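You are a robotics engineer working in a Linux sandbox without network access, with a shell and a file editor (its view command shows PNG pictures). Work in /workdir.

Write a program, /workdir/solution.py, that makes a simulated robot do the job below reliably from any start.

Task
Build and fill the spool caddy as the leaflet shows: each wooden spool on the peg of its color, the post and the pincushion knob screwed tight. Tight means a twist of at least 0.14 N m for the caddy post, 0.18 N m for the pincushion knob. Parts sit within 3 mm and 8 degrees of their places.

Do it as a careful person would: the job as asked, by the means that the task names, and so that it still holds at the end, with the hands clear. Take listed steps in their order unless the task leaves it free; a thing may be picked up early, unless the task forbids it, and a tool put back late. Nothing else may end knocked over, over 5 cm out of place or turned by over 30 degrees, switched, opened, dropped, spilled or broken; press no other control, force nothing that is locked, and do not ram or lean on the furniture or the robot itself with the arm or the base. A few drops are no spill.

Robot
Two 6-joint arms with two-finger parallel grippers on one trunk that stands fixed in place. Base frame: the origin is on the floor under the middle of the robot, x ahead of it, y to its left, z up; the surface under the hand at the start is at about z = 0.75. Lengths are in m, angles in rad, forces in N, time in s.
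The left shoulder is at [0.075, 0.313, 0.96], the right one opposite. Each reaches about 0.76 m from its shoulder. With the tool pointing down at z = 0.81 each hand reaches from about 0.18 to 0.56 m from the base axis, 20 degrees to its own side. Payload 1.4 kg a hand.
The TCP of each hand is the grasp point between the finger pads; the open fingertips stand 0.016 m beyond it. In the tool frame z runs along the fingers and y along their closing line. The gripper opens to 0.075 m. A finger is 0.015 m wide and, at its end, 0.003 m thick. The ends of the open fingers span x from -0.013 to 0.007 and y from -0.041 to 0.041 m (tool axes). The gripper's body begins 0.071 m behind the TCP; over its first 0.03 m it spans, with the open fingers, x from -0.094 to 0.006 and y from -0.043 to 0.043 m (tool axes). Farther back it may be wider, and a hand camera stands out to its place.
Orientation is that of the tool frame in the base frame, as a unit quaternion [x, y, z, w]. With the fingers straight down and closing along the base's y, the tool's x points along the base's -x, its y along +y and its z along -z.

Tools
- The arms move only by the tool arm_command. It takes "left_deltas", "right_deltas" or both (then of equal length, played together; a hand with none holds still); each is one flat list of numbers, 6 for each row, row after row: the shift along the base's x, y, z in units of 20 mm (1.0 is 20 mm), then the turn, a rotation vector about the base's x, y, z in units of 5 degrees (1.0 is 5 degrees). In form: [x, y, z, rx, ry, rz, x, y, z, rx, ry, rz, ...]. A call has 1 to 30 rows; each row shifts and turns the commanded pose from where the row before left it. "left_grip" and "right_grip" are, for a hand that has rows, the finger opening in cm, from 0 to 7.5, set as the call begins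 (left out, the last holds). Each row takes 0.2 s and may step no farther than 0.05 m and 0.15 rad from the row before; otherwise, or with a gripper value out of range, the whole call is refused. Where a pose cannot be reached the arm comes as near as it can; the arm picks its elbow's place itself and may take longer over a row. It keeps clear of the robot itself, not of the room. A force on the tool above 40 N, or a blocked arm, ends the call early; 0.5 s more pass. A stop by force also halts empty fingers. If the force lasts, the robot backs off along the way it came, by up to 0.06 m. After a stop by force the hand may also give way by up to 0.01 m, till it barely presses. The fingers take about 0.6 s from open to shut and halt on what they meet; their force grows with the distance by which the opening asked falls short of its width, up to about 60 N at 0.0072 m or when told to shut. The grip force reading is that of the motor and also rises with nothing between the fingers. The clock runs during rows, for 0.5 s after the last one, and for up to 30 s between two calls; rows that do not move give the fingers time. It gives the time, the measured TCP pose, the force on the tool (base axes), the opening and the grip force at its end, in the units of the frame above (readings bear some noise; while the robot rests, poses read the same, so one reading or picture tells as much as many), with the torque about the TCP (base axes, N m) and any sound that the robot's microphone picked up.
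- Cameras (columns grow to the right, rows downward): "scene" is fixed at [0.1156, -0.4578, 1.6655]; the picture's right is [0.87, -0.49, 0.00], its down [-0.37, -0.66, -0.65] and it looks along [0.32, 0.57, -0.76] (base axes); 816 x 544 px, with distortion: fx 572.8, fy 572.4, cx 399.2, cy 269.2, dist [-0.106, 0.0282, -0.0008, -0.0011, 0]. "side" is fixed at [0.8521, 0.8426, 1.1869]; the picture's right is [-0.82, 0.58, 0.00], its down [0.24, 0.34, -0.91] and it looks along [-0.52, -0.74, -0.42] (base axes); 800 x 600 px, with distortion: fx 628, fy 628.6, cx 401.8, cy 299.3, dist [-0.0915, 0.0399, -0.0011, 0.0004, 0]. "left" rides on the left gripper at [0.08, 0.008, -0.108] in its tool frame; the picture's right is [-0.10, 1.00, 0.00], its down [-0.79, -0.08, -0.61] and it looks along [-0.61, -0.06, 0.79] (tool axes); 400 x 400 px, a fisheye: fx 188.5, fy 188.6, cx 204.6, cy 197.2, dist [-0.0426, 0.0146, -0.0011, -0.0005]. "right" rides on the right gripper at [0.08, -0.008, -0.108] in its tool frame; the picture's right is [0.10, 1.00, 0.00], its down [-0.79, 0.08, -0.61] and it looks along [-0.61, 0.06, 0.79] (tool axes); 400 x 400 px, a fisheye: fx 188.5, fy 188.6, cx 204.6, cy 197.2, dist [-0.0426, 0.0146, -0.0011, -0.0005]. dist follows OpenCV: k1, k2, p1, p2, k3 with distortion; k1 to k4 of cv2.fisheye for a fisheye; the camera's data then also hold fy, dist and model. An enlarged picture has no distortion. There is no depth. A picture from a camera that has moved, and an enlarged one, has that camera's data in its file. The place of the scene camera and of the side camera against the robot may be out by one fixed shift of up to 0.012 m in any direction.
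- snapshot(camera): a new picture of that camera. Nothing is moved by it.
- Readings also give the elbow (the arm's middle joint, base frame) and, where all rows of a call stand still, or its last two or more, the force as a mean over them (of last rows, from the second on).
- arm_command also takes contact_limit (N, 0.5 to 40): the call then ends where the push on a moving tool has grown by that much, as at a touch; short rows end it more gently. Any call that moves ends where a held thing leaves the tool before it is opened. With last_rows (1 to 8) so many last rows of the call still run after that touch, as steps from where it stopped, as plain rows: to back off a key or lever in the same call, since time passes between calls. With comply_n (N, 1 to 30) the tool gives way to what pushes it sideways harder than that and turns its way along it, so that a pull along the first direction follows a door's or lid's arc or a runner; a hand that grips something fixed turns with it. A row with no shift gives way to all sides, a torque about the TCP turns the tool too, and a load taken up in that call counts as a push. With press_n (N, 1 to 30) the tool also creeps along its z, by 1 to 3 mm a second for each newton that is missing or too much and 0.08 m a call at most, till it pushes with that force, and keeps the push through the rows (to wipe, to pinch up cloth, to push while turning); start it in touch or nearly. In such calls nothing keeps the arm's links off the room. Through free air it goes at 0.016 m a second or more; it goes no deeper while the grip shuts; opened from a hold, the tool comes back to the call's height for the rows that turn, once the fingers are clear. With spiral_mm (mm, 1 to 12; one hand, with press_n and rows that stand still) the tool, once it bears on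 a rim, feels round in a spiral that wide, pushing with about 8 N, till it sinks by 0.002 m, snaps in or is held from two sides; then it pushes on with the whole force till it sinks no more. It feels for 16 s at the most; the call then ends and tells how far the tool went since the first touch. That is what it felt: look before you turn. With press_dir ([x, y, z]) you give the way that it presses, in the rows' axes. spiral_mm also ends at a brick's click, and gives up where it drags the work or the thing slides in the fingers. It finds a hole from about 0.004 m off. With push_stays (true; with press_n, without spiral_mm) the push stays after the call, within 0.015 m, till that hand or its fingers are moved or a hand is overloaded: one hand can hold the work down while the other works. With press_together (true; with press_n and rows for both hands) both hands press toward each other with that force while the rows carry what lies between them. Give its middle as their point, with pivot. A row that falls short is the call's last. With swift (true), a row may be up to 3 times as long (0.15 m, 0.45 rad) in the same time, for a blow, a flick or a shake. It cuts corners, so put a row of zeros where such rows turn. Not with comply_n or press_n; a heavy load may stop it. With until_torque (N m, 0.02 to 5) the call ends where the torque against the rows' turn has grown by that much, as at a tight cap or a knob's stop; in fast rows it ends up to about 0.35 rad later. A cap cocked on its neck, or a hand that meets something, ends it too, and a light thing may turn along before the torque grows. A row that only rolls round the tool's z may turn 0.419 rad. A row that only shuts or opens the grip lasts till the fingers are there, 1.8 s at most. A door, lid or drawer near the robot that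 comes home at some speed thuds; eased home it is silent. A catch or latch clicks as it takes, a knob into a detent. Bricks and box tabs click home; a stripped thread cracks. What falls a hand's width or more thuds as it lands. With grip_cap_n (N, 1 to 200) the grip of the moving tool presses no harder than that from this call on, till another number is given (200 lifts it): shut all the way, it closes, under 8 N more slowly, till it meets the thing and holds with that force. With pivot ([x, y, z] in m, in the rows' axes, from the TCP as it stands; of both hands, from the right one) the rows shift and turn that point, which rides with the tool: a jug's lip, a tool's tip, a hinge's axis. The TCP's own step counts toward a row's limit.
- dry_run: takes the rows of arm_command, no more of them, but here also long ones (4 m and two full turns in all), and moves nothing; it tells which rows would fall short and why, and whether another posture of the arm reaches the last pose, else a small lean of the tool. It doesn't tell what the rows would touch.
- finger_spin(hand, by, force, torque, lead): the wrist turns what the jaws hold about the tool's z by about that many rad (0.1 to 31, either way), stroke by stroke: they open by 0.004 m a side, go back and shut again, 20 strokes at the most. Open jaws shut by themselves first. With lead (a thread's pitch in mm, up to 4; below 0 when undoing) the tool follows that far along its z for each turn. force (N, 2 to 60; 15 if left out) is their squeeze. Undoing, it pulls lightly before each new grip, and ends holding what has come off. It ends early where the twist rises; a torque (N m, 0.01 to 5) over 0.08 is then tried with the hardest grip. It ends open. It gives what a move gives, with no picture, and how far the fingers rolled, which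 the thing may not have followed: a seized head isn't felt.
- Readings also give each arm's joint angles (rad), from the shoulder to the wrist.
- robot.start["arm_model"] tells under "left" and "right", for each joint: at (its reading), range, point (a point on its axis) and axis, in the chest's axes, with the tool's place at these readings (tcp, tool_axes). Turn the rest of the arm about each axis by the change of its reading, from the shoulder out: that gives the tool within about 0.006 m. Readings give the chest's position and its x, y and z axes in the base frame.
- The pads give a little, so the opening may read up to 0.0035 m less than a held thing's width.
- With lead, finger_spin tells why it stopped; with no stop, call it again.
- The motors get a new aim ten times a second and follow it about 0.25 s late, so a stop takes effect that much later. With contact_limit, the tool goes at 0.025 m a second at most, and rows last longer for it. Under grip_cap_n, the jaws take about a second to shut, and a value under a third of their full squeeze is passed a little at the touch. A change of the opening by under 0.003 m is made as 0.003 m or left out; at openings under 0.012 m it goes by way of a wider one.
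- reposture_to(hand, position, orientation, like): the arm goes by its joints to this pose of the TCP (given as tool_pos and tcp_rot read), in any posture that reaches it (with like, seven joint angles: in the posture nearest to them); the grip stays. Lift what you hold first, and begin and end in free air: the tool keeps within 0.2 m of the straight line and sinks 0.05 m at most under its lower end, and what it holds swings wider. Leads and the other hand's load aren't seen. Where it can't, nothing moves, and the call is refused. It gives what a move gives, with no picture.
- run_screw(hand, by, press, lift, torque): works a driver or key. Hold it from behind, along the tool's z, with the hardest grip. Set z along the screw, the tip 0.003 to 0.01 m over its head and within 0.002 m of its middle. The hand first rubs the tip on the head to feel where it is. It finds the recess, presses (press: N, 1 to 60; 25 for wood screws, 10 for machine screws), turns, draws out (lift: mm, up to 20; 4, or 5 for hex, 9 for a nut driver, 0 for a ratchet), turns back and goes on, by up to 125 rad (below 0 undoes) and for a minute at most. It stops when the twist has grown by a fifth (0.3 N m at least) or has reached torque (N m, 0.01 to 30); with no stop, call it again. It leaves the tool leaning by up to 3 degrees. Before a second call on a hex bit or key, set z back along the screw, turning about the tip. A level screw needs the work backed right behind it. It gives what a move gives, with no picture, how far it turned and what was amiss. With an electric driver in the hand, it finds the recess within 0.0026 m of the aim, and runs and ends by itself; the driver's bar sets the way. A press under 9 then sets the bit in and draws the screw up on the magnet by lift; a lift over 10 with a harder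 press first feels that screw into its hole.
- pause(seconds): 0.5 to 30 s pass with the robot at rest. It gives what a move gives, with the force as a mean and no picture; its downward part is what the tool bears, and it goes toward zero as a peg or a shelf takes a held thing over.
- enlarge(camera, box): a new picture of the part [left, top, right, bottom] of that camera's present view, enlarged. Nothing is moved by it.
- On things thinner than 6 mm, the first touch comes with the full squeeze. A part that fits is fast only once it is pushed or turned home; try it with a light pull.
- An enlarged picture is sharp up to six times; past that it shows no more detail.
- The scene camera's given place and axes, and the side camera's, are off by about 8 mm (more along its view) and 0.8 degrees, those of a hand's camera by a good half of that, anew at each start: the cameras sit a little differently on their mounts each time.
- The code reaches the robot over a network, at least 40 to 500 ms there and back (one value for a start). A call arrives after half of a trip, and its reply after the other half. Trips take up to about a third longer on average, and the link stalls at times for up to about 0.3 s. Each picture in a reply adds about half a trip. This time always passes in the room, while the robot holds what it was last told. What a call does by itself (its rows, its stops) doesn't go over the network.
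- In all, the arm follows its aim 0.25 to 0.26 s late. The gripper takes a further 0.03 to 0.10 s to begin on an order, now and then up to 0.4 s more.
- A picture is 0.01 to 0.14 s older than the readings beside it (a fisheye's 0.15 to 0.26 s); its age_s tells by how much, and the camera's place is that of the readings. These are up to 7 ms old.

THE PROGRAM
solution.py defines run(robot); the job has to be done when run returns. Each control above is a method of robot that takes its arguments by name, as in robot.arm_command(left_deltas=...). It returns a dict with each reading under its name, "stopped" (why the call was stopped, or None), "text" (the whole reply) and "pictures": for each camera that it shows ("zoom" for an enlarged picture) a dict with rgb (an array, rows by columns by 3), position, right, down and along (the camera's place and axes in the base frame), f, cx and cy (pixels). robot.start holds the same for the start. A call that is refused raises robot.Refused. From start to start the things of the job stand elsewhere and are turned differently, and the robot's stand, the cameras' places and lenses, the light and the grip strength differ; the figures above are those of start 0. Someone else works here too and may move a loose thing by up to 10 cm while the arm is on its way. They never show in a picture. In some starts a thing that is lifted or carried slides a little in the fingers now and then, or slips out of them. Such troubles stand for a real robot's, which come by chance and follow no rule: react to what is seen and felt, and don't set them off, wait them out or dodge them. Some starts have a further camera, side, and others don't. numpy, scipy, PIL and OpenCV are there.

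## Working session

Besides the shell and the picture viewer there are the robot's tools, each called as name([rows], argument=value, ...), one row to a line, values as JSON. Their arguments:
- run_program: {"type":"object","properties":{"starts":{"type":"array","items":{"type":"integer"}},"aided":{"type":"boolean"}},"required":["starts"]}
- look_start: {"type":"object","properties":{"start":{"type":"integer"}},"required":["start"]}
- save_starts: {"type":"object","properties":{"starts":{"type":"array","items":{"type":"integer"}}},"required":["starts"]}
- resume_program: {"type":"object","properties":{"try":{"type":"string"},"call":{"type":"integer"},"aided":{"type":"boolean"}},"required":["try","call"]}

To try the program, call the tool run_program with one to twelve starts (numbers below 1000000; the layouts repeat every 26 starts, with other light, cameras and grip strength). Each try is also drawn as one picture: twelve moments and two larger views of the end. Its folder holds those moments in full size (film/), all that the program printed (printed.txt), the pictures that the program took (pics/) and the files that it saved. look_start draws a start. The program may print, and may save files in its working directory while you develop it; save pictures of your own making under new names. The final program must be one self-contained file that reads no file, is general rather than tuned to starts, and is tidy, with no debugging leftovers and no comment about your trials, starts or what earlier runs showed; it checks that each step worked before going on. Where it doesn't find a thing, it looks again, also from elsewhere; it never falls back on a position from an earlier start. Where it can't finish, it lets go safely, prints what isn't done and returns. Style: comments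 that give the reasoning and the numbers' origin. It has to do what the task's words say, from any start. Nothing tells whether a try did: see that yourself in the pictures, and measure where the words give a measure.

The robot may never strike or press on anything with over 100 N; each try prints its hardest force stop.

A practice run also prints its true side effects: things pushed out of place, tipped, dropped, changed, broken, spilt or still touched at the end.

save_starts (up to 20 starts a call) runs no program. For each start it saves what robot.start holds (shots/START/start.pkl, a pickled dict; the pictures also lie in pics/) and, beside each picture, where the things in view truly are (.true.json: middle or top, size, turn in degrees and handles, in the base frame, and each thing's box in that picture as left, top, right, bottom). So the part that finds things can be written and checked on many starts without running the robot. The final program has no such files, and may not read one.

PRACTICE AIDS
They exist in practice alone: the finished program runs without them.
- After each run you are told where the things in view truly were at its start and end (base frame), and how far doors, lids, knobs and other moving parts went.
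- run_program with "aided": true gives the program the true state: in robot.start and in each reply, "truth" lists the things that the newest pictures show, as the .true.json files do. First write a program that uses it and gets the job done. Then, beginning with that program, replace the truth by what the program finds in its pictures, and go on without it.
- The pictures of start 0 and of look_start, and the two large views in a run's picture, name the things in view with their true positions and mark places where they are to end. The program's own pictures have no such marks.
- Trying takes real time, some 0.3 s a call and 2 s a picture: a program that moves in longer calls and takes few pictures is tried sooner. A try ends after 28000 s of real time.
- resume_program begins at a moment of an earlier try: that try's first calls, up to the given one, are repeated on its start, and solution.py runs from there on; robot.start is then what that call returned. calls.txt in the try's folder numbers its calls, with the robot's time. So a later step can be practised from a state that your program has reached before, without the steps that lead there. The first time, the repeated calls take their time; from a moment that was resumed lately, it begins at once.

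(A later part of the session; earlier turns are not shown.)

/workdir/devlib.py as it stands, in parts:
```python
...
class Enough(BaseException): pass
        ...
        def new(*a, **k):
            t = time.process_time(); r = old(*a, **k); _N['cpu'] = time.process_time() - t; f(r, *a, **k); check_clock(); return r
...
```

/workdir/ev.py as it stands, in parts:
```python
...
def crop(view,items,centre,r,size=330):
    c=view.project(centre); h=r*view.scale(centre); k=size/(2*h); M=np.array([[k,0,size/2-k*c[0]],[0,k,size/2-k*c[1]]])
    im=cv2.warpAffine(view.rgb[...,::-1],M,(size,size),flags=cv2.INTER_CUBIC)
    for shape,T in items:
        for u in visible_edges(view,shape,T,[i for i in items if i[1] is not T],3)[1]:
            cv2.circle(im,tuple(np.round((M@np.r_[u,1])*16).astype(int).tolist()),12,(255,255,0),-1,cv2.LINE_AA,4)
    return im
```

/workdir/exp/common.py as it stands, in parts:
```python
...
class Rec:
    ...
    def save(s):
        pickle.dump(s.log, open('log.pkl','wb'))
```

run_program(starts=[417,418,419,420,421,422,423,424,425,426])

```text
start 417: the program ran to its end; ended at 2185 s after 1355 calls; force stops 0; side effects: none; picture: runs/046_start417/film.png
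truly, at the start (base frame, m): caddy base middle [0.533, 0.143, 0.775], turned -94.0 degrees; green wooden spool middle [0.457, 0.459, 0.779], turned 105.0 degrees; white wooden spool middle [0.47, 0.365, 0.779], turned 180.0 degrees; red wooden spool middle [0.648, 0.33, 0.773], turned 113.0 degrees; purple wooden spool middle [0.54, 0.451, 0.779], turned 20.0 degrees; yellow wooden spool middle [0.519, 0.375, 0.779], turned -1.0 degrees; blue wooden spool middle [0.382, 0.226, 0.77], turned 91.0 degrees; orange wooden spool middle [0.531, 0.288, 0.779], turned -90.0 degrees; upper caddy tier middle [0.498, -0.055, 0.769], turned -90.0 degrees; pink-wound steel bobbin middle [0.459, -0.169, 0.765], turned 145.0 degrees; pink-wound steel bobbin middle [0.515, -0.155, 0.765], turned 180.0 degrees; pink-wound steel bobbin middle [0.461, -0.27, 0.756], turned 41.0 degrees; brass thimble middle [0.718, -0.128, 0.761], turned -116.0 degrees; caddy post middle [0.373, 0.307, 0.764], turned -76.0 degrees; pincushion knob middle [0.399, -0.203, 0.772], turned -70.0 degrees; spool board middle [0.53, 0.365, 0.754], turned -90.0 degrees
truly, at the end (base frame, m): caddy base middle [0.536, 0.147, 0.775], turned -97.0 degrees; green wooden spool middle [0.591, 0.111, 0.79], turned 179.0 degrees; white wooden spool middle [0.501, 0.202, 0.79], turned -81.0 degrees; red wooden spool middle [0.47, 0.155, 0.79], turned -141.0 degrees; purple wooden spool middle [0.558, 0.208, 0.79], turned 93.0 degrees; yellow wooden spool middle [0.542, 0.082, 0.79], turned 103.0 degrees; blue wooden spool middle [0.598, 0.168, 0.79], turned -174.0 degrees; orange wooden spool middle [0.488, 0.1, 0.79], turned 4.0 degrees; upper caddy tier middle [0.535, 0.146, 0.861], turned -7.0 degrees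; pink-wound steel bobbin middle [0.511, 0.177, 0.863], turned 67.0 degrees; pink-wound steel bobbin middle [0.566, 0.17, 0.863], turned 65.0 degrees; pink-wound steel bobbin middle [0.559, 0.116, 0.863], turned 164.0 degrees; brass thimble middle [0.507, 0.122, 0.868], turned -102.0 degrees; caddy post middle [0.536, 0.147, 0.825], turned 177.0 degrees; pincushion knob middle [0.536, 0.147, 0.89], turned 75.0 degrees; spool board middle [0.53, 0.365, 0.754], turned -90.0 degrees
Setback: no hand can get at the blue spool.
Setback: no hand can get at the blue spool.
Setback: no hand can get at the blue spool.
Setback: the hand does not get down to the blue spool.
Setback: the hand does not get down to the blue spool.
Setback: the hand does not get down to the blue spool.
Setback: the hand does not get down to the blue spool.
Setback: the hand does not get down to the blue spool.
Setback: no hand can get at the blue spool.
Setback: the hand does not get down to the blue spool.
Setback: the hand does not get down to the blue spool.
Setback: the hand does not get down to the blue spool.
Setback: the hand does not get down to the blue spool.
Setback: the hand does not get down to the blue spool.
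Setback: the hand does not get down to the blue spool.
Setback: the hand does not get down to the blue spool.
Not done: blue spool.

start 418: the program ran to its end; ended at 1479 s after 829 calls; force stops 0; side effects: none; picture: runs/046_start418/film.png
truly, at the start (base frame, m): caddy base middle [0.548, 0.097, 0.775], turned -86.0 degrees; green wooden spool middle [0.453, 0.385, 0.779], turned 154.0 degrees; white wooden spool middle [0.441, 0.324, 0.779], turned 154.0 degrees; red wooden spool middle [0.332, 0.242, 0.77], turned -31.0 degrees; purple wooden spool middle [0.532, 0.348, 0.779], turned -164.0 degrees; yellow wooden spool middle [0.531, 0.295, 0.779], turned 15.0 degrees; blue wooden spool middle [0.646, 0.254, 0.772], turned 73.0 degrees; orange wooden spool middle [0.654, 0.392, 0.77], turned 94.0 degrees; upper caddy tier middle [0.498, -0.105, 0.769], turned -90.0 degrees; pink-wound steel bobbin middle [0.456, -0.195, 0.765], turned 88.0 degrees; pink-wound steel bobbin middle [0.515, -0.205, 0.765], turned 180.0 degrees; pink-wound steel bobbin middle [0.514, -0.327, 0.756], turned 112.0 degrees; brass thimble middle [0.719, -0.254, 0.761], turned 137.0 degrees; caddy post middle [0.608, 0.441, 0.764], turned 106.0 degrees; pincushion knob middle [0.611, -0.062, 0.781], turned -54.0 degrees; bobbin board middle [0.54, -0.145, 0.758], turned -90.0 degrees
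truly, at the end (base frame, m): caddy base middle [0.55, 0.102, 0.775], turned -90.0 degrees; green wooden spool middle [0.609, 0.073, 0.79], turned -124.0 degrees; white wooden spool middle [0.509, 0.153, 0.79], turned -156.0 degrees; red wooden spool middle [0.484, 0.103, 0.79], turned 117.0 degrees; purple wooden spool middle [0.565, 0.166, 0.79], turned -75.0 degrees; yellow wooden spool middle [0.565, 0.038, 0.79], turned 105.0 degrees; blue wooden spool middle [0.609, 0.13, 0.79], turned 174.0 degrees; orange wooden spool middle [0.509, 0.051, 0.79], turned -168.0 degrees; upper caddy tier middle [0.55, 0.102, 0.861], turned 91.0 degrees; pink-wound steel bobbin middle [0.577, 0.131, 0.863], turned 14.0 degrees; pink-wound steel bobbin middle [0.578, 0.076, 0.863], turned -57.0 degrees; pink-wound steel bobbin middle [0.522, 0.129, 0.863], turned 64.0 degrees; brass thimble middle [0.524, 0.074, 0.868], turned -162.0 degrees; caddy post middle [0.55, 0.102, 0.825], turned 95.0 degrees; pincushion knob middle [0.55, 0.102, 0.89], turned 61.0 degrees; spool board middle [0.53, 0.315, 0.754], turned -90.0 degrees
Setback: the left hand has no clear way.
The caddy is built and filled.

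start 419: the program ran to its end; ended at 1652 s after 827 calls; force stops 0; side effects: none; picture: runs/046_start419/film.png
truly, at the start (base frame, m): caddy base middle [0.549, 0.089, 0.775], turned -83.0 degrees; green wooden spool middle [0.45, 0.449, 0.764], turned 0.0 degrees; white wooden spool middle [0.47, 0.315, 0.779], turned 180.0 degrees; red wooden spool middle [0.311, 0.132, 0.77], turned 20.0 degrees; purple wooden spool middle [0.53, 0.375, 0.779], turned 180.0 degrees; yellow wooden spool middle [0.535, 0.33, 0.779], turned -88.0 degrees; blue wooden spool middle [0.32, 0.229, 0.77], turned -173.0 degrees; orange wooden spool middle [0.768, 0.338, 0.77], turned 170.0 degrees; upper caddy tier middle [0.498, -0.105, 0.769], turned -90.0 degrees; pink-wound steel bobbin middle [0.506, -0.24, 0.765], turned 119.0 degrees; pink-wound steel bobbin middle [0.525, -0.189, 0.765], turned -132.0 degrees; pink-wound steel bobbin middle [0.31, -0.027, 0.756], turned -35.0 degrees; brass thimble middle [0.637, -0.237, 0.77], turned -13.0 degrees; caddy post middle [0.57, 0.507, 0.764], turned 87.0 degrees; pincushion knob middle [0.377, -0.268, 0.772], turned 75.0 degrees; spool board middle [0.53, 0.315, 0.754], turned -90.0 degrees
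truly, at the end (base frame, m): caddy base middle [0.55, 0.09, 0.775], turned -86.0 degrees; green wooden spool middle [0.611, 0.066, 0.79], turned -48.0 degrees; white wooden spool middle [0.506, 0.139, 0.79], turned -126.0 degrees; red wooden spool middle [0.485, 0.086, 0.79], turned 163.0 degrees; purple wooden spool middle [0.561, 0.155, 0.79], turned -127.0 degrees; yellow wooden spool middle [0.569, 0.027, 0.79], turned -64.0 degrees; blue wooden spool middle [0.608, 0.122, 0.79], turned -108.0 degrees; orange wooden spool middle [0.513, 0.037, 0.79], turned -110.0 degrees; upper caddy tier middle [0.551, 0.09, 0.861], turned 5.0 degrees; pink-wound steel bobbin middle [0.521, 0.115, 0.863], turned 64.0 degrees; pink-wound steel bobbin middle [0.575, 0.12, 0.863], turned 75.0 degrees; pink-wound steel bobbin middle [0.58, 0.065, 0.863], turned 51.0 degrees; brass thimble middle [0.525, 0.06, 0.868], turned 4.0 degrees; caddy post middle [0.55, 0.09, 0.825], turned 117.0 degrees; pincushion knob middle [0.55, 0.09, 0.89], turned -163.0 degrees; spool board middle [0.53, 0.315, 0.754], turned -90.0 degrees
The caddy is built and filled.

start 420: the program ran to its end; ended at 1615 s after 868 calls; force stops 0; side effects: none; picture: runs/046_start420/film.png
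truly, at the start (base frame, m): caddy base middle [0.521, 0.018, 0.775], turned -92.0 degrees; green wooden spool middle [0.461, 0.307, 0.779], turned -169.0 degrees; white wooden spool middle [0.472, 0.248, 0.779], turned -169.0 degrees; red wooden spool middle [0.609, 0.278, 0.779], turned 176.0 degrees; purple wooden spool middle [0.519, 0.318, 0.779], turned -169.0 degrees; yellow wooden spool middle [0.531, 0.259, 0.779], turned -169.0 degrees; blue wooden spool middle [0.681, 0.319, 0.77], turned 92.0 degrees; orange wooden spool middle [0.525, 0.471, 0.77], turned 166.0 degrees; upper caddy tier middle [0.498, -0.155, 0.769], turned -90.0 degrees; pink-wound steel bobbin middle [0.442, -0.285, 0.765], turned -82.0 degrees; pink-wound steel bobbin middle [0.51, -0.297, 0.765], turned 20.0 degrees; pink-wound steel bobbin middle [0.3, -0.035, 0.756], turned -26.0 degrees; brass thimble middle [0.588, -0.299, 0.77], turned 145.0 degrees; caddy post middle [0.331, 0.377, 0.764], turned 156.0 degrees; pincushion knob middle [0.768, -0.232, 0.772], turned 23.0 degrees; bobbin board middle [0.54, -0.195, 0.758], turned -90.0 degrees
truly, at the end (base frame, m): caddy base middle [0.523, 0.026, 0.775], turned -92.0 degrees; green wooden spool middle [0.58, -0.006, 0.79], turned -75.0 degrees; white wooden spool middle [0.484, 0.078, 0.79], turned -112.0 degrees; red wooden spool middle [0.457, 0.029, 0.79], turned -86.0 degrees; purple wooden spool middle [0.54, 0.089, 0.79], turned -72.0 degrees; yellow wooden spool middle [0.534, -0.039, 0.79], turned -83.0 degrees; blue wooden spool middle [0.583, 0.051, 0.79], turned -170.0 degrees; orange wooden spool middle [0.479, -0.024, 0.79], turned -116.0 degrees; upper caddy tier middle [0.523, 0.026, 0.861], turned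 88.0 degrees; pink-wound steel bobbin middle [0.551, 0.052, 0.863], turned 138.0 degrees; pink-wound steel bobbin middle [0.549, -0.002, 0.863], turned 159.0 degrees; pink-wound steel bobbin middle [0.497, 0.054, 0.863], turned -127.0 degrees; brass thimble middle [0.494, -0.001, 0.868], turned 177.0 degrees; caddy post middle [0.523, 0.026, 0.825], turned 157.0 degrees; pincushion knob middle [0.523, 0.026, 0.89], turned 149.0 degrees; spool board middle [0.531, 0.259, 0.754], turned -79.0 degrees
Setback: the thimble does not sit right.
The caddy is built and filled.

start 421: the program ran to its end; ended at 1575 s after 794 calls; force stops 0; side effects: none; picture: runs/046_start421/film.png
truly, at the start (base frame, m): caddy base middle [0.55, 0.078, 0.775], turned -88.0 degrees; green wooden spool middle [0.463, 0.401, 0.779], turned -176.0 degrees; white wooden spool middle [0.47, 0.315, 0.779], turned 180.0 degrees; red wooden spool middle [0.411, 0.248, 0.764], turned -91.0 degrees; purple wooden spool middle [0.532, 0.395, 0.779], turned 12.0 degrees; yellow wooden spool middle [0.521, 0.328, 0.779], turned -142.0 degrees; blue wooden spool middle [0.376, 0.149, 0.77], turned -135.0 degrees; orange wooden spool middle [0.484, 0.482, 0.77], turned -179.0 degrees; upper caddy tier middle [0.498, -0.105, 0.769], turned -90.0 degrees; pink-wound steel bobbin middle [0.479, -0.249, 0.765], turned -79.0 degrees; pink-wound steel bobbin middle [0.515, -0.205, 0.765], turned 180.0 degrees; pink-wound steel bobbin middle [0.624, -0.05, 0.765], turned -145.0 degrees; brass thimble middle [0.697, -0.171, 0.761], turned 1.0 degrees; caddy post middle [0.69, 0.374, 0.764], turned 125.0 degrees; pincushion knob middle [0.563, -0.302, 0.772], turned 157.0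 degrees; spool board middle [0.53, 0.315, 0.754], turned -90.0 degrees
truly, at the end (base frame, m): caddy base middle [0.553, 0.084, 0.775], turned -89.0 degrees; green wooden spool middle [0.613, 0.056, 0.79], turned -101.0 degrees; white wooden spool middle [0.511, 0.136, 0.79], turned -128.0 degrees; red wooden spool middle [0.487, 0.084, 0.79], turned 158.0 degrees; purple wooden spool middle [0.567, 0.149, 0.79], turned 139.0 degrees; yellow wooden spool middle [0.569, 0.021, 0.79], turned -51.0 degrees; blue wooden spool middle [0.612, 0.113, 0.79], turned -32.0 degrees; orange wooden spool middle [0.513, 0.032, 0.79], turned -98.0 degrees; upper caddy tier middle [0.553, 0.085, 0.861], turned 1.0 degrees; pink-wound steel bobbin middle [0.525, 0.112, 0.863], turned -148.0 degrees; pink-wound steel bobbin middle [0.581, 0.058, 0.863], turned 1.0 degrees; pink-wound steel bobbin middle [0.58, 0.113, 0.863], turned 46.0 degrees; brass thimble middle [0.526, 0.056, 0.868], turned 19.0 degrees; caddy post middle [0.553, 0.084, 0.825], turned 98.0 degrees; pincushion knob middle [0.553, 0.084, 0.89], turned -55.0 degrees; spool board middle [0.53, 0.315, 0.754], turned -90.0 degrees
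Setback: the left arm was stopped: stopped in row 7 (left hand): the held thing left the tool; the commanded pose is now the measured one.
The caddy is built and filled.

start 422: the program ran to its end; ended at 1460 s after 762 calls; force stops 0; side effects: none; picture: runs/046_start422/film.png
truly, at the start (base frame, m): caddy base middle [0.525, 0.09, 0.775], turned -90.0 degrees; green wooden spool middle [0.473, 0.383, 0.779], turned -179.0 degrees; white wooden spool middle [0.474, 0.323, 0.779], turned -179.0 degrees; red wooden spool middle [0.533, 0.249, 0.779], turned -66.0 degrees; purple wooden spool middle [0.496, 0.459, 0.764], turned -7.0 degrees; yellow wooden spool middle [0.534, 0.324, 0.779], turned -179.0 degrees; blue wooden spool middle [0.704, 0.341, 0.77], turned 0.0 degrees; orange wooden spool middle [0.398, 0.429, 0.77], turned -61.0 degrees; upper caddy tier middle [0.498, -0.105, 0.769], turned -90.0 degrees; pink-wound steel bobbin middle [0.476, -0.188, 0.765], turned -88.0 degrees; pink-wound steel bobbin middle [0.515, -0.205, 0.765], turned 180.0 degrees; pink-wound steel bobbin middle [0.511, -0.343, 0.756], turned -90.0 degrees; brass thimble middle [0.637, -0.003, 0.761], turned 5.0 degrees; caddy post middle [0.412, 0.217, 0.764], turned -111.0 degrees; pincushion knob middle [0.761, -0.218, 0.772], turned -69.0 degrees; spool board middle [0.534, 0.324, 0.754], turned -89.0 degrees
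truly, at the end (base frame, m): caddy base middle [0.527, 0.093, 0.775], turned -93.0 degrees; green wooden spool middle [0.585, 0.062, 0.79], turned -102.0 degrees; white wooden spool middle [0.488, 0.147, 0.79], turned -132.0 degrees; red wooden spool middle [0.461, 0.097, 0.79], turned 24.0 degrees; purple wooden spool middle [0.545, 0.157, 0.79], turned -123.0 degrees; yellow wooden spool middle [0.538, 0.028, 0.79], turned -81.0 degrees; blue wooden spool middle [0.588, 0.119, 0.79], turned 119.0 degrees; orange wooden spool middle [0.483, 0.044, 0.79], turned 18.0 degrees; upper caddy tier middle [0.527, 0.093, 0.861], turned -5.0 degrees; pink-wound steel bobbin middle [0.502, 0.123, 0.863], turned -171.0 degrees; pink-wound steel bobbin middle [0.556, 0.118, 0.863], turned 96.0 degrees; pink-wound steel bobbin middle [0.552, 0.064, 0.863], turned 38.0 degrees; brass thimble middle [0.496, 0.069, 0.868], turned 48.0 degrees; caddy post middle [0.527, 0.093, 0.825], turned 58.0 degrees; pincushion knob middle [0.527, 0.093, 0.89], turned 62.0 degrees; spool board middle [0.534, 0.324, 0.754], turned -89.0 degrees
The caddy is built and filled.

start 423: the program ran to its end; ended at 1645 s after 862 calls; force stops 0; side effects: none; picture: runs/046_start423/film.png
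truly, at the start (base frame, m): caddy base middle [0.522, 0.18, 0.775], turned -8.0 degrees; green wooden spool middle [0.47, 0.475, 0.779], turned 180.0 degrees; white wooden spool middle [0.456, 0.422, 0.779], turned 65.0 degrees; red wooden spool middle [0.441, 0.339, 0.779], turned 49.0 degrees; purple wooden spool middle [0.53, 0.475, 0.779], turned 180.0 degrees; yellow wooden spool middle [0.519, 0.394, 0.779], turned -140.0 degrees; blue wooden spool middle [0.506, 0.338, 0.779], turned -73.0 degrees; orange wooden spool middle [0.284, 0.422, 0.77], turned 84.0 degrees; upper caddy tier middle [0.498, -0.005, 0.769], turned -90.0 degrees; pink-wound steel bobbin middle [0.458, -0.13, 0.765], turned -22.0 degrees; pink-wound steel bobbin middle [0.515, -0.105, 0.765], turned 180.0 degrees; pink-wound steel bobbin middle [0.55, -0.163, 0.76], turned 177.0 degrees; brass thimble middle [0.306, 0.21, 0.761], turned -53.0 degrees; caddy post middle [0.594, 0.449, 0.773], turned -105.0 degrees; pincushion knob middle [0.694, -0.149, 0.772], turned -153.0 degrees; spool board middle [0.53, 0.415, 0.754], turned -90.0 degrees
truly, at the end (base frame, m): caddy base middle [0.521, 0.181, 0.775], turned -11.0 degrees; green wooden spool middle [0.56, 0.235, 0.79], turned -81.0 degrees; white wooden spool middle [0.463, 0.151, 0.79], turned 151.0 degrees; red wooden spool middle [0.509, 0.117, 0.79], turned 147.0 degrees; purple wooden spool middle [0.461, 0.208, 0.79], turned -114.0 degrees; yellow wooden spool middle [0.587, 0.184, 0.79], turned -49.0 degrees; blue wooden spool middle [0.504, 0.245, 0.79], turned 15.0 degrees; orange wooden spool middle [0.564, 0.132, 0.79], turned 103.0 degrees; upper caddy tier middle [0.521, 0.181, 0.861], turned -11.0 degrees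; pink-wound steel bobbin middle [0.499, 0.213, 0.863], turned -101.0 degrees; pink-wound steel bobbin middle [0.553, 0.202, 0.863], turned 79.0 degrees; pink-wound steel bobbin middle [0.489, 0.159, 0.863], turned -110.0 degrees; brass thimble middle [0.543, 0.148, 0.868], turned -2.0 degrees; caddy post middle [0.521, 0.181, 0.825], turned -122.0 degrees; pincushion knob middle [0.521, 0.181, 0.89], turned -30.0 degrees; spool board middle [0.53, 0.415, 0.754], turned -90.0 degrees
Setback: the thimble does not sit right.
The caddy is built and filled.

start 424: the program ran to its end; ended at 1315 s after 784 calls; force stops 0; side effects: none; picture: runs/046_start424/film.png
truly, at the start (base frame, m): caddy base middle [0.552, 0.139, 0.775], turned -90.0 degrees; green wooden spool middle [0.45, 0.426, 0.779], turned 28.0 degrees; white wooden spool middle [0.47, 0.365, 0.779], turned 180.0 degrees; red wooden spool middle [0.358, 0.498, 0.77], turned -51.0 degrees; purple wooden spool middle [0.536, 0.443, 0.779], turned 14.0 degrees; yellow wooden spool middle [0.53, 0.365, 0.779], turned 180.0 degrees; blue wooden spool middle [0.708, 0.378, 0.77], turned -35.0 degrees; orange wooden spool middle [0.613, 0.333, 0.779], turned -136.0 degrees; upper caddy tier middle [0.498, -0.055, 0.769], turned -90.0 degrees; pink-wound steel bobbin middle [0.498, -0.215, 0.76], turned 7.0 degrees; pink-wound steel bobbin middle [0.446, -0.168, 0.765], turned 159.0 degrees; pink-wound steel bobbin middle [0.632, -0.041, 0.765], turned -173.0 degrees; brass thimble middle [0.579, 0.009, 0.77], turned 42.0 degrees; caddy post middle [0.397, 0.282, 0.764], turned 102.0 degrees; pincushion knob middle [0.352, -0.241, 0.772], turned -168.0 degrees; spool board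 middle [0.53, 0.365, 0.754], turned -90.0 degrees
truly, at the end (base frame, m): caddy base middle [0.551, 0.149, 0.775], turned -92.0 degrees; green wooden spool middle [0.61, 0.119, 0.79], turned 85.0 degrees; white wooden spool middle [0.511, 0.201, 0.79], turned -141.0 degrees; red wooden spool middle [0.485, 0.152, 0.79], turned 18.0 degrees; purple wooden spool middle [0.568, 0.212, 0.79], turned 63.0 degrees; yellow wooden spool middle [0.564, 0.085, 0.79], turned -100.0 degrees; blue wooden spool middle [0.611, 0.176, 0.79], turned 85.0 degrees; orange wooden spool middle [0.508, 0.099, 0.79], turned -40.0 degrees; upper caddy tier middle [0.551, 0.149, 0.861], turned -3.0 degrees; pink-wound steel bobbin middle [0.525, 0.178, 0.863], turned -42.0 degrees; pink-wound steel bobbin middle [0.577, 0.12, 0.863], turned -26.0 degrees; pink-wound steel bobbin middle [0.58, 0.175, 0.863], turned 75.0 degrees; brass thimble middle [0.523, 0.122, 0.868], turned 54.0 degrees; caddy post middle [0.551, 0.149, 0.825], turned 112.0 degrees; pincushion knob middle [0.551, 0.149, 0.89], turned -36.0 degrees; spool board middle [0.53, 0.365, 0.754], turned -90.0 degrees
The caddy is built and filled.

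start 425: the program ran to its end; ended at 1408 s after 797 calls; force stops 0; side effects: none; picture: runs/046_start425/film.png
truly, at the start (base frame, m): caddy base middle [0.546, 0.125, 0.775], turned -97.0 degrees; green wooden spool middle [0.462, 0.439, 0.779], turned 179.0 degrees; white wooden spool middle [0.461, 0.379, 0.779], turned 179.0 degrees; red wooden spool middle [0.648, 0.49, 0.77], turned -100.0 degrees; purple wooden spool middle [0.459, 0.507, 0.764], turned -179.0 degrees; yellow wooden spool middle [0.521, 0.377, 0.779], turned 179.0 degrees; blue wooden spool middle [0.753, 0.411, 0.77], turned 105.0 degrees; orange wooden spool middle [0.302, 0.157, 0.77], turned 117.0 degrees; upper caddy tier middle [0.538, -0.064, 0.769], turned -20.0 degrees; pink-wound steel bobbin middle [0.451, -0.165, 0.765], turned 52.0 degrees; pink-wound steel bobbin middle [0.501, -0.158, 0.765], turned 17.0 degrees; pink-wound steel bobbin middle [0.415, 0.089, 0.756], turned 36.0 degrees; brass thimble middle [0.368, -0.226, 0.761], turned 156.0 degrees; caddy post middle [0.575, 0.308, 0.773], turned 36.0 degrees; pincushion knob middle [0.729, -0.154, 0.772], turned -160.0 degrees; bobbin board middle [0.54, -0.095, 0.758], turned -90.0 degrees
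truly, at the end (base frame, m): caddy base middle [0.548, 0.129, 0.775], turned -99.0 degrees; green wooden spool middle [0.602, 0.092, 0.79], turned -116.0 degrees; white wooden spool middle [0.515, 0.186, 0.79], turned -88.0 degrees; red wooden spool middle [0.483, 0.139, 0.79], turned -27.0 degrees; purple wooden spool middle [0.572, 0.19, 0.79], turned 17.0 degrees; yellow wooden spool middle [0.552, 0.063, 0.79], turned -99.0 degrees; blue wooden spool middle [0.611, 0.148, 0.79], turned -152.0 degrees; orange wooden spool middle [0.5, 0.085, 0.79], turned -72.0 degrees; upper caddy tier middle [0.548, 0.129, 0.861], turned 81.0 degrees; pink-wound steel bobbin middle [0.58, 0.151, 0.863], turned -115.0 degrees; pink-wound steel bobbin middle [0.571, 0.097, 0.863], turned 177.0 degrees; pink-wound steel bobbin middle [0.526, 0.16, 0.863], turned -72.0 degrees; brass thimble middle [0.516, 0.105, 0.868], turned 158.0 degrees; caddy post middle [0.548, 0.129, 0.825], turned 170.0 degrees; pincushion knob middle [0.548, 0.129, 0.89], turned -19.0 degrees; spool board middle [0.521, 0.377, 0.754], turned -91.0 degrees
The caddy is built and filled.

start 426: the program ran to its end; ended at 1798 s after 876 calls; force stops 0; side effects: none; picture: runs/046_start426/film.png
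truly, at the start (base frame, m): caddy base middle [0.544, 0.101, 0.775], turned -98.0 degrees; green wooden spool middle [0.515, 0.408, 0.779], turned -172.0 degrees; white wooden spool middle [0.47, 0.315, 0.779], turned 180.0 degrees; red wooden spool middle [0.317, 0.155, 0.77], turned -33.0 degrees; purple wooden spool middle [0.446, 0.373, 0.779], turned -63.0 degrees; yellow wooden spool middle [0.53, 0.315, 0.779], turned 180.0 degrees; blue wooden spool middle [0.572, 0.45, 0.77], turned 71.0 degrees; orange wooden spool middle [0.298, 0.418, 0.77], turned 97.0 degrees; upper caddy tier middle [0.498, -0.105, 0.769], turned -90.0 degrees; pink-wound steel bobbin middle [0.465, -0.205, 0.765], turned 180.0 degrees; pink-wound steel bobbin middle [0.515, -0.205, 0.765], turned 180.0 degrees; pink-wound steel bobbin middle [0.323, 0.015, 0.756], turned 67.0 degrees; brass thimble middle [0.63, -0.332, 0.761], turned 3.0 degrees; caddy post middle [0.303, 0.216, 0.764], turned -43.0 degrees; pincushion knob middle [0.745, -0.172, 0.772], turned 64.0 degrees; spool board middle [0.53, 0.315, 0.754], turned -90.0 degrees
truly, at the end (base frame, m): caddy base middle [0.548, 0.109, 0.775], turned -99.0 degrees; green wooden spool middle [0.601, 0.072, 0.79], turned -78.0 degrees; white wooden spool middle [0.515, 0.166, 0.79], turned -79.0 degrees; red wooden spool middle [0.483, 0.119, 0.79], turned 108.0 degrees; purple wooden spool middle [0.572, 0.17, 0.79], turned 72.0 degrees; yellow wooden spool middle [0.552, 0.044, 0.79], turned -77.0 degrees; blue wooden spool middle [0.611, 0.128, 0.79], turned 153.0 degrees; orange wooden spool middle [0.499, 0.065, 0.79], turned 147.0 degrees; upper caddy tier middle [0.548, 0.109, 0.861], turned 80.0 degrees; pink-wound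 steel bobbin middle [0.526, 0.141, 0.863], turned 113.0 degrees; pink-wound steel bobbin middle [0.58, 0.131, 0.863], turned 89.0 degrees; pink-wound steel bobbin middle [0.571, 0.077, 0.863], turned 138.0 degrees; brass thimble middle [0.516, 0.086, 0.868], turned 36.0 degrees; caddy post middle [0.548, 0.109, 0.825], turned -165.0 degrees; pincushion knob middle [0.548, 0.109, 0.89], turned -149.0 degrees; spool board middle [0.53, 0.315, 0.754], turned -90.0 degrees
Setback: the right hand has no clear way.
Setback: the left arm was stopped: it cannot go on that way.
Setback: no hand can get at the pincushion knob.
The caddy is built and filled.
```

```bash
cd /workdir && cmp solution.py runs/046_start417/solution.py && echo same && python3 -m py_compile solution.py && echo compiles && ls -d runs/046* && for d in runs/046_start*; do echo "== $d"; tail -n 2 $d/printed.txt; done; sed -n 1,60p t94.py
```

```text
same
compiles
runs/046_start417
runs/046_start418
runs/046_start419
runs/046_start420
runs/046_start421
runs/046_start422
runs/046_start423
runs/046_start424
runs/046_start425
runs/046_start426
== runs/046_start417
Setback: the hand does not get down to the blue spool.
Not done: blue spool.
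== runs/046_start418
Setback: the left hand has no clear way.
The caddy is built and filled.
== runs/046_start419
The caddy is built and filled.
== runs/046_start420
Setback: the thimble does not sit right.
The caddy is built and filled.
== runs/046_start421
Setback: the left arm was stopped: stopped in row 7 (left hand): the held thing left the tool; the commanded pose is now the measured one.
The caddy is built and filled.
== runs/046_start422
The caddy is built and filled.
== runs/046_start423
Setback: the thimble does not sit right.
The caddy is built and filled.
== runs/046_start424
The caddy is built and filled.
== runs/046_start425
The caddy is built and filled.
== runs/046_start426
Setback: no hand can get at the pincushion knob.
The caddy is built and filled.
import numpy as np
# base x y yaw | green white red purple yellow blue orange | tier x y yaw | bobbins, thimble   (mm)
D={401:'532 51 -84|594 29 485 97 466 43 540 116 553 -11 587 85 497 -5|532 50 -84|562 26 557 81 502 74 508 20',
402:'517 299 -47|580 318 451 309 469 254 483 356 571 262 541 360 521 233|516 299 -138|555 296 518 337 478 300 513 259',
403:'543 190 -96|600 156 507 245 478 196 564 252 552 125 605 212 497 143|544 190 -96|568 160 519 220 573 214 513 165',
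404:'549 -23 -87|609 -48 505 26 483 -26 560 41 567 -86 606 9 511 -76|548 -23 -87|577 -49 574 6 519 3 523 -51',
405:'522 119 -91|580 89 482 171 456 121 537 183 535 55 581 146 480 69|522 120 178|495 147 548 91 550 146 493 92',
406:'525 142 -92|583 111 486 195 459 144 542 205 537 77 585 168 481 92|525 141 -1|553 168 498 169 552 114 498 115',
407:'541 72 -94|599 39 504 126 476 77 561 135 551 7 602 96 497 24|542 72 86|517 101 567 43 571 97 513 46',
408:'543 180 -88|603 154 500 231 477 178 555 244 560 116 601 210 504 127|543 180 -177|572 154 569 209 515 206 517 151',
409:'505 145 3|531 205 456 102 508 79 440 156 569 162 474 202 558 106|505 145 2|532 173 477 171 480 116 533 119',
410:'529 96 -94|585 63 491 150 463 101 548 158 538 31 589 120 484 48|528 95 -5|504 125 553 66 558 120 499 71',
411:'528 -116 -93|586 -148 491 -63 463 -113 547 -52 539 -181 589 -91 485 -166|529 -116 87|502 -87 554 -145 557 -91 500 -142'}
np.set_printoptions(precision=1,suppress=True)
import lib
for k,v in D.items():
    b,s,t,p=[np.array(x.split(),float) for x in v.split('|')]
    s=s.reshape(-1,2); p=p.reshape(-1,2)
    R=lib.turn(2,np.radians(b[2]))[:2,:2]
    best=min((np.linalg.norm(s-b[:2]-np.array([lib.PEGS[c] for c in 'green white red purple yellow blue orange'.split()])@(R@lib.turn(2,q*np.pi/2)[:2,:2]).T,axis=1).max(),q) for q in range(4))
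    a=np.radians(t[2]+45+90*np.arange(4)); pins=t[:2]+39*np.c_[np.cos(a),np.sin(a)]
    print(k,'spools max %.1f (q %d)'%best,'tier %.1f mm %.0f deg'%(np.linalg.norm(t[:2]-b[:2]),(t[2]-b[2]+45)%90-45),'bobbins+thimble',np.linalg.norm(p[:,None]-pins,axis=2).min(1))
```

```bash
cd /workdir && ls runs/046_start417 runs/046_start417/film runs/046_start421; ls runs | tail -n 25; echo; cat runs/046_start417/printed.txt; echo; cat runs/046_start421/printed.txt; echo; cat runs/046_start420/printed.txt; find runs/046_start418 -maxdepth 1 -type f | xargs ls -la; grep -n "PEGS" -A4 solution.py | head -30
```

```text
runs/046_start417:
calls.txt
film
film.png
pics
printed.txt
solution.py

runs/046_start417/film:
00_0s.png
01_58s.png
02_111s.png
03_194s.png
04_308s.png
05_486s.png
06_760s.png
07_942s.png
08_1166s.png
09_1443s.png
10_1810s.png
11_2185s.png

runs/046_start421:
calls.txt
film
film.png
pics
printed.txt
solution.py
039_start403
039_start404
039_start405
039_start406
039_start407
039_start408
039_start409
039_start410
039_start411
040_start400
041_start400
042_start400
043_start400
044_start400
045_start400
046_start417
046_start418
046_start419
046_start420
046_start421
046_start422
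046_start423
046_start424
046_start425
046_start426

Setback: no hand can get at the blue spool.
Setback: no hand can get at the blue spool.
Setback: no hand can get at the blue spool.
Setback: the hand does not get down to the blue spool.
Setback: the hand does not get down to the blue spool.
Setback: the hand does not get down to the blue spool.
Setback: the hand does not get down to the blue spool.
Setback: the hand does not get down to the blue spool.
Setback: no hand can get at the blue spool.
Setback: the hand does not get down to the blue spool.
Setback: the hand does not get down to the blue spool.
Setback: the hand does not get down to the blue spool.
Setback: the hand does not get down to the blue spool.
Setback: the hand does not get down to the blue spool.
Setback: the hand does not get down to the blue spool.
Setback: the hand does not get down to the blue spool.
Not done: blue spool.

Setback: the left arm was stopped: stopped in row 7 (left hand): the held thing left the tool; the commanded pose is now the measured one.
The caddy is built and filled.

Setback: the thimble does not sit right.
The caddy is built and filled.
-rw-r--r-- 1 agent agent   18514 Jan  1  1970 runs/046_start418/calls.txt
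-rw-r--r-- 1 agent agent 1546754 Jan  1  1970 runs/046_start418/film.png
-rw-r--r-- 1 agent agent      72 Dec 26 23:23 runs/046_start418/printed.txt
-rw-r--r-- 1 agent agent  140956 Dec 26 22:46 runs/046_start418/solution.py
236:PEGS = {colour: 66.0 * np.array([np.sin(2 * np.pi * i / 7), -np.cos(2 * np.pi * i / 7)])
237-        for i, colour in enumerate(PEG_COLOURS)}
238-PINS = [39.0 * np.array([np.cos(angle), np.sin(angle)]) for angle in np.array([45, 135, 225, -45]) * DEG]
239-
240-BASE = Shape(
--
244:    *[(*PEGS[colour], [(16.47, 20.1), (2.93, 20.1, colour), (2.93, 48.4, 'beech'), (2.45, 49.4, 'beech'),
245-                       (0, 49.4, 'beech')]) for colour in PEG_COLOURS])
246-POST = Shape((0, 0, [(0, 14), (3.2, 14, 'hole'), (3.2, 0, 'hole'), (14.92, 0, 'walnut'), (14.92, 14.85, 'walnut'),
247-                     (9, 20.1, 'walnut'), (11.97, 26.7, 'walnut'), (11.97, 57.5, 'walnut'), (9.1, 65.65, 'walnut'),
248-                     (13.92, 73.6, 'walnut'), (13.92, 79.7, 'walnut'), (2.95, 79.7, 'walnut'), (2.95, 108.4, 'steel'),
--
290:                 + [(*peg, 3, 20, 49.4) for peg in PEGS.values()])
291-POST_KIND = Kind('caddy post', POST, 'walnut', [(0, 0, 15, 0, 18), (0, 0, 12, 18, 70), (0, 0, 14, 70, 80), (0, 0, 3, 80, 110)],
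292-                 [(48, 24, 0), (35, 24, 0.15), (76, 27.8, 0.3)], 30)
293-TIER_KIND = Kind('upper tier', TIER, 'walnut', [(0, 0, 53, 0, 5.8), (0, 0, 13.3, 6.8, 17.7)]
294-                 + [(*pin, 2.7, 6.8, 20.8) for pin in PINS], [(16.3, 26.7, 0)], 26.7, support=0.45)
--
572:            i, j = rim + np.round(turn(2, yaw)[:2, :2] @ PEGS[colour] * MM / cell).astype(int)
573-            votes = votes + np.minimum(disc[i:i + 2 * count + 1, j:j + 2 * count + 1], 0.3)
574-        i, j = np.unravel_index(votes.argmax(), votes.shape)
575-        if votes[i, j] > most:
576-            most, T = votes[i, j], shift(*places[i + rim, j + rim, :2], TABLE) @ turn(2, yaw)
--
588:        peg = np.r_[PEGS[colour] * MM, 0.02]
589-        places, patch, _ = level_map(view, view.likeness(colour), carry(T, peg[None])[0], 12, 2 * MM, TABLE + 0.02)
590-        if (patch > 0.2).sum() > 100:       # half a disc
591-            seen.append((peg, view.project(places[patch > 0.2].mean(0))))
592-    if len(seen) >= 3:
--
```

View /workdir/runs/046_start417/film.png

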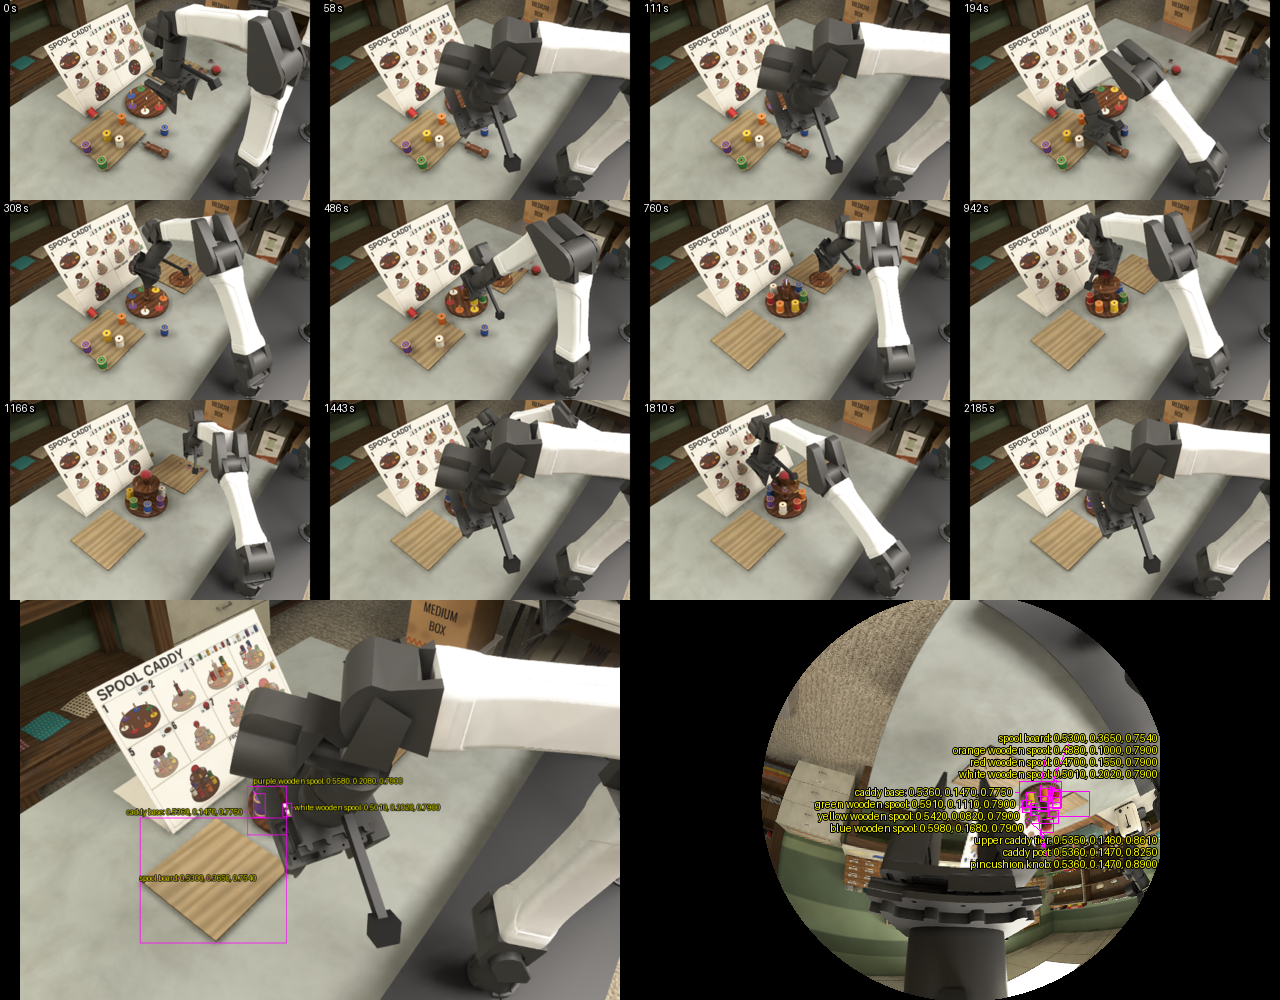

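View /workdir/runs/046_start421/film.png

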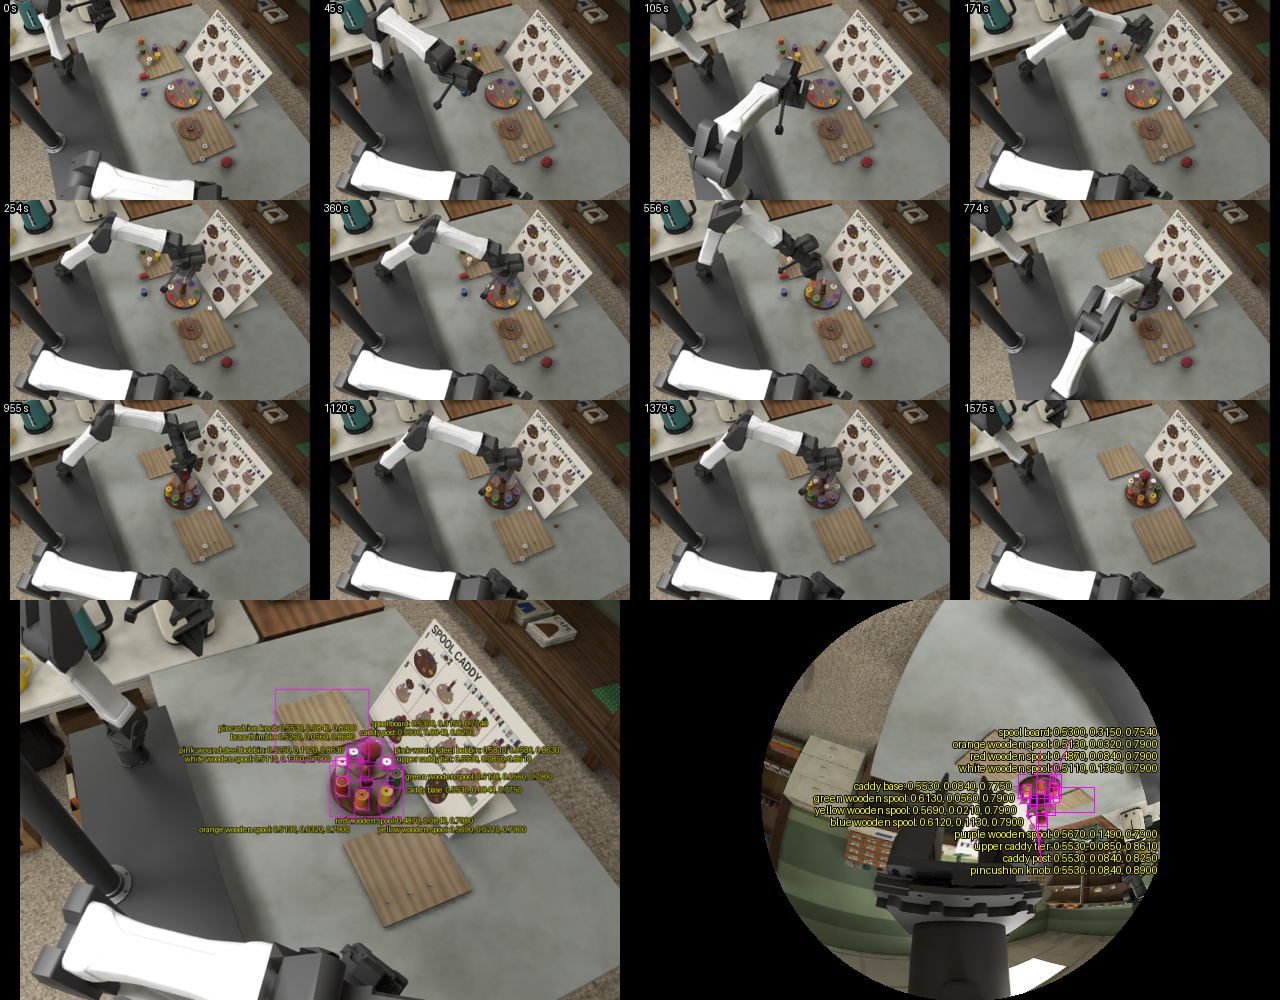

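View /workdir/runs/046_start420/film.png

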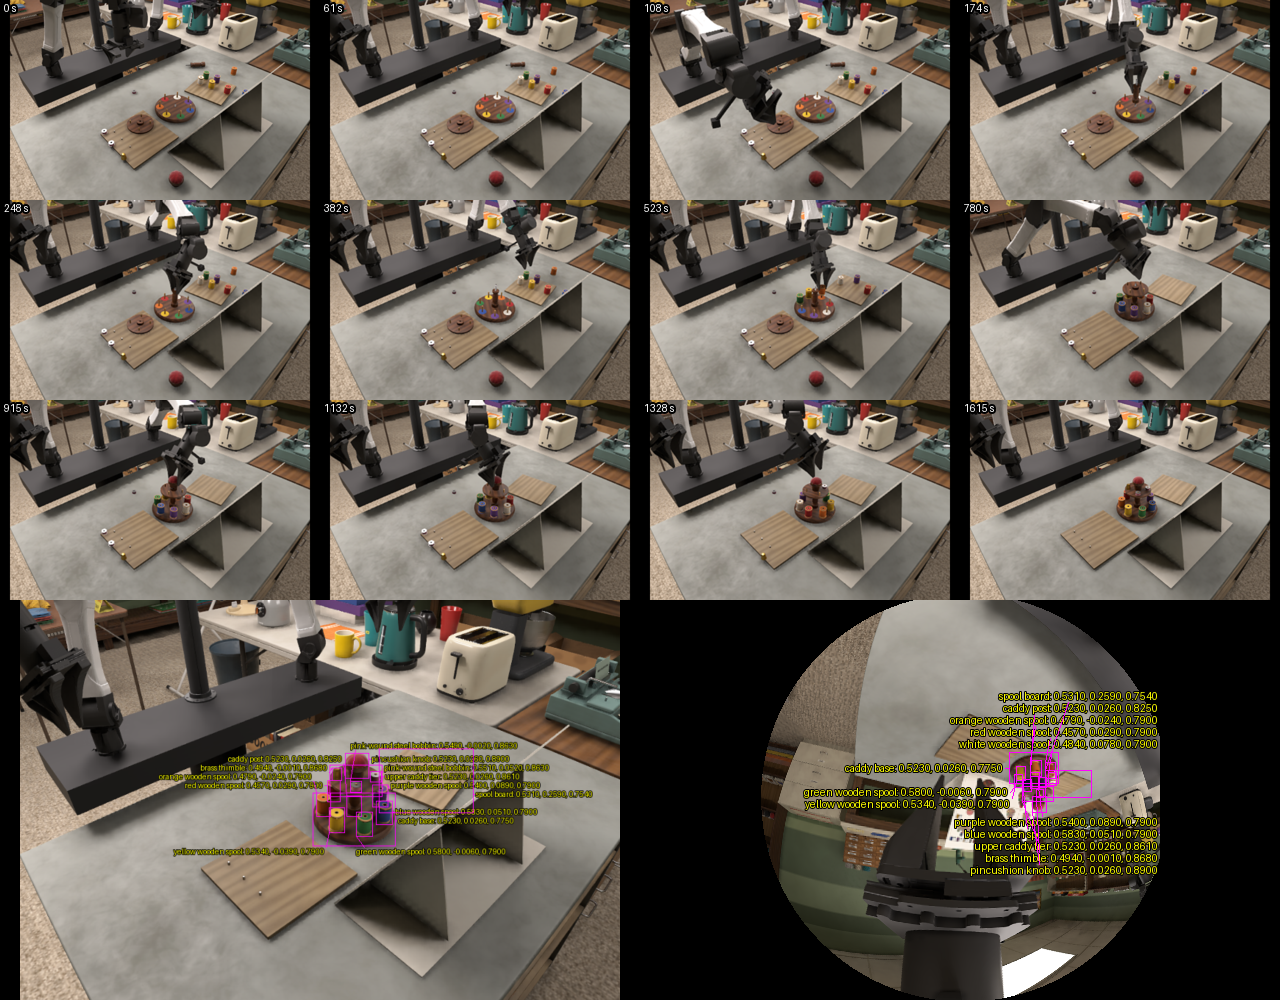

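```bash
cd /workdir && python3 -c "
from PIL import Image
for name,ks in (('endA',(418,419,422,423)),('endB',(424,425,426))):
    o=Image.new('RGB',(1280,400*len(ks)))
    for i,k in enumerate(ks):
        o.paste(Image.open(f'runs/046_start{k}/film.png').crop((0,600,1280,1000)),(0,400*i))
    o.save(f'/tmp/{name}.png')
"
```

```text
(no output)
```

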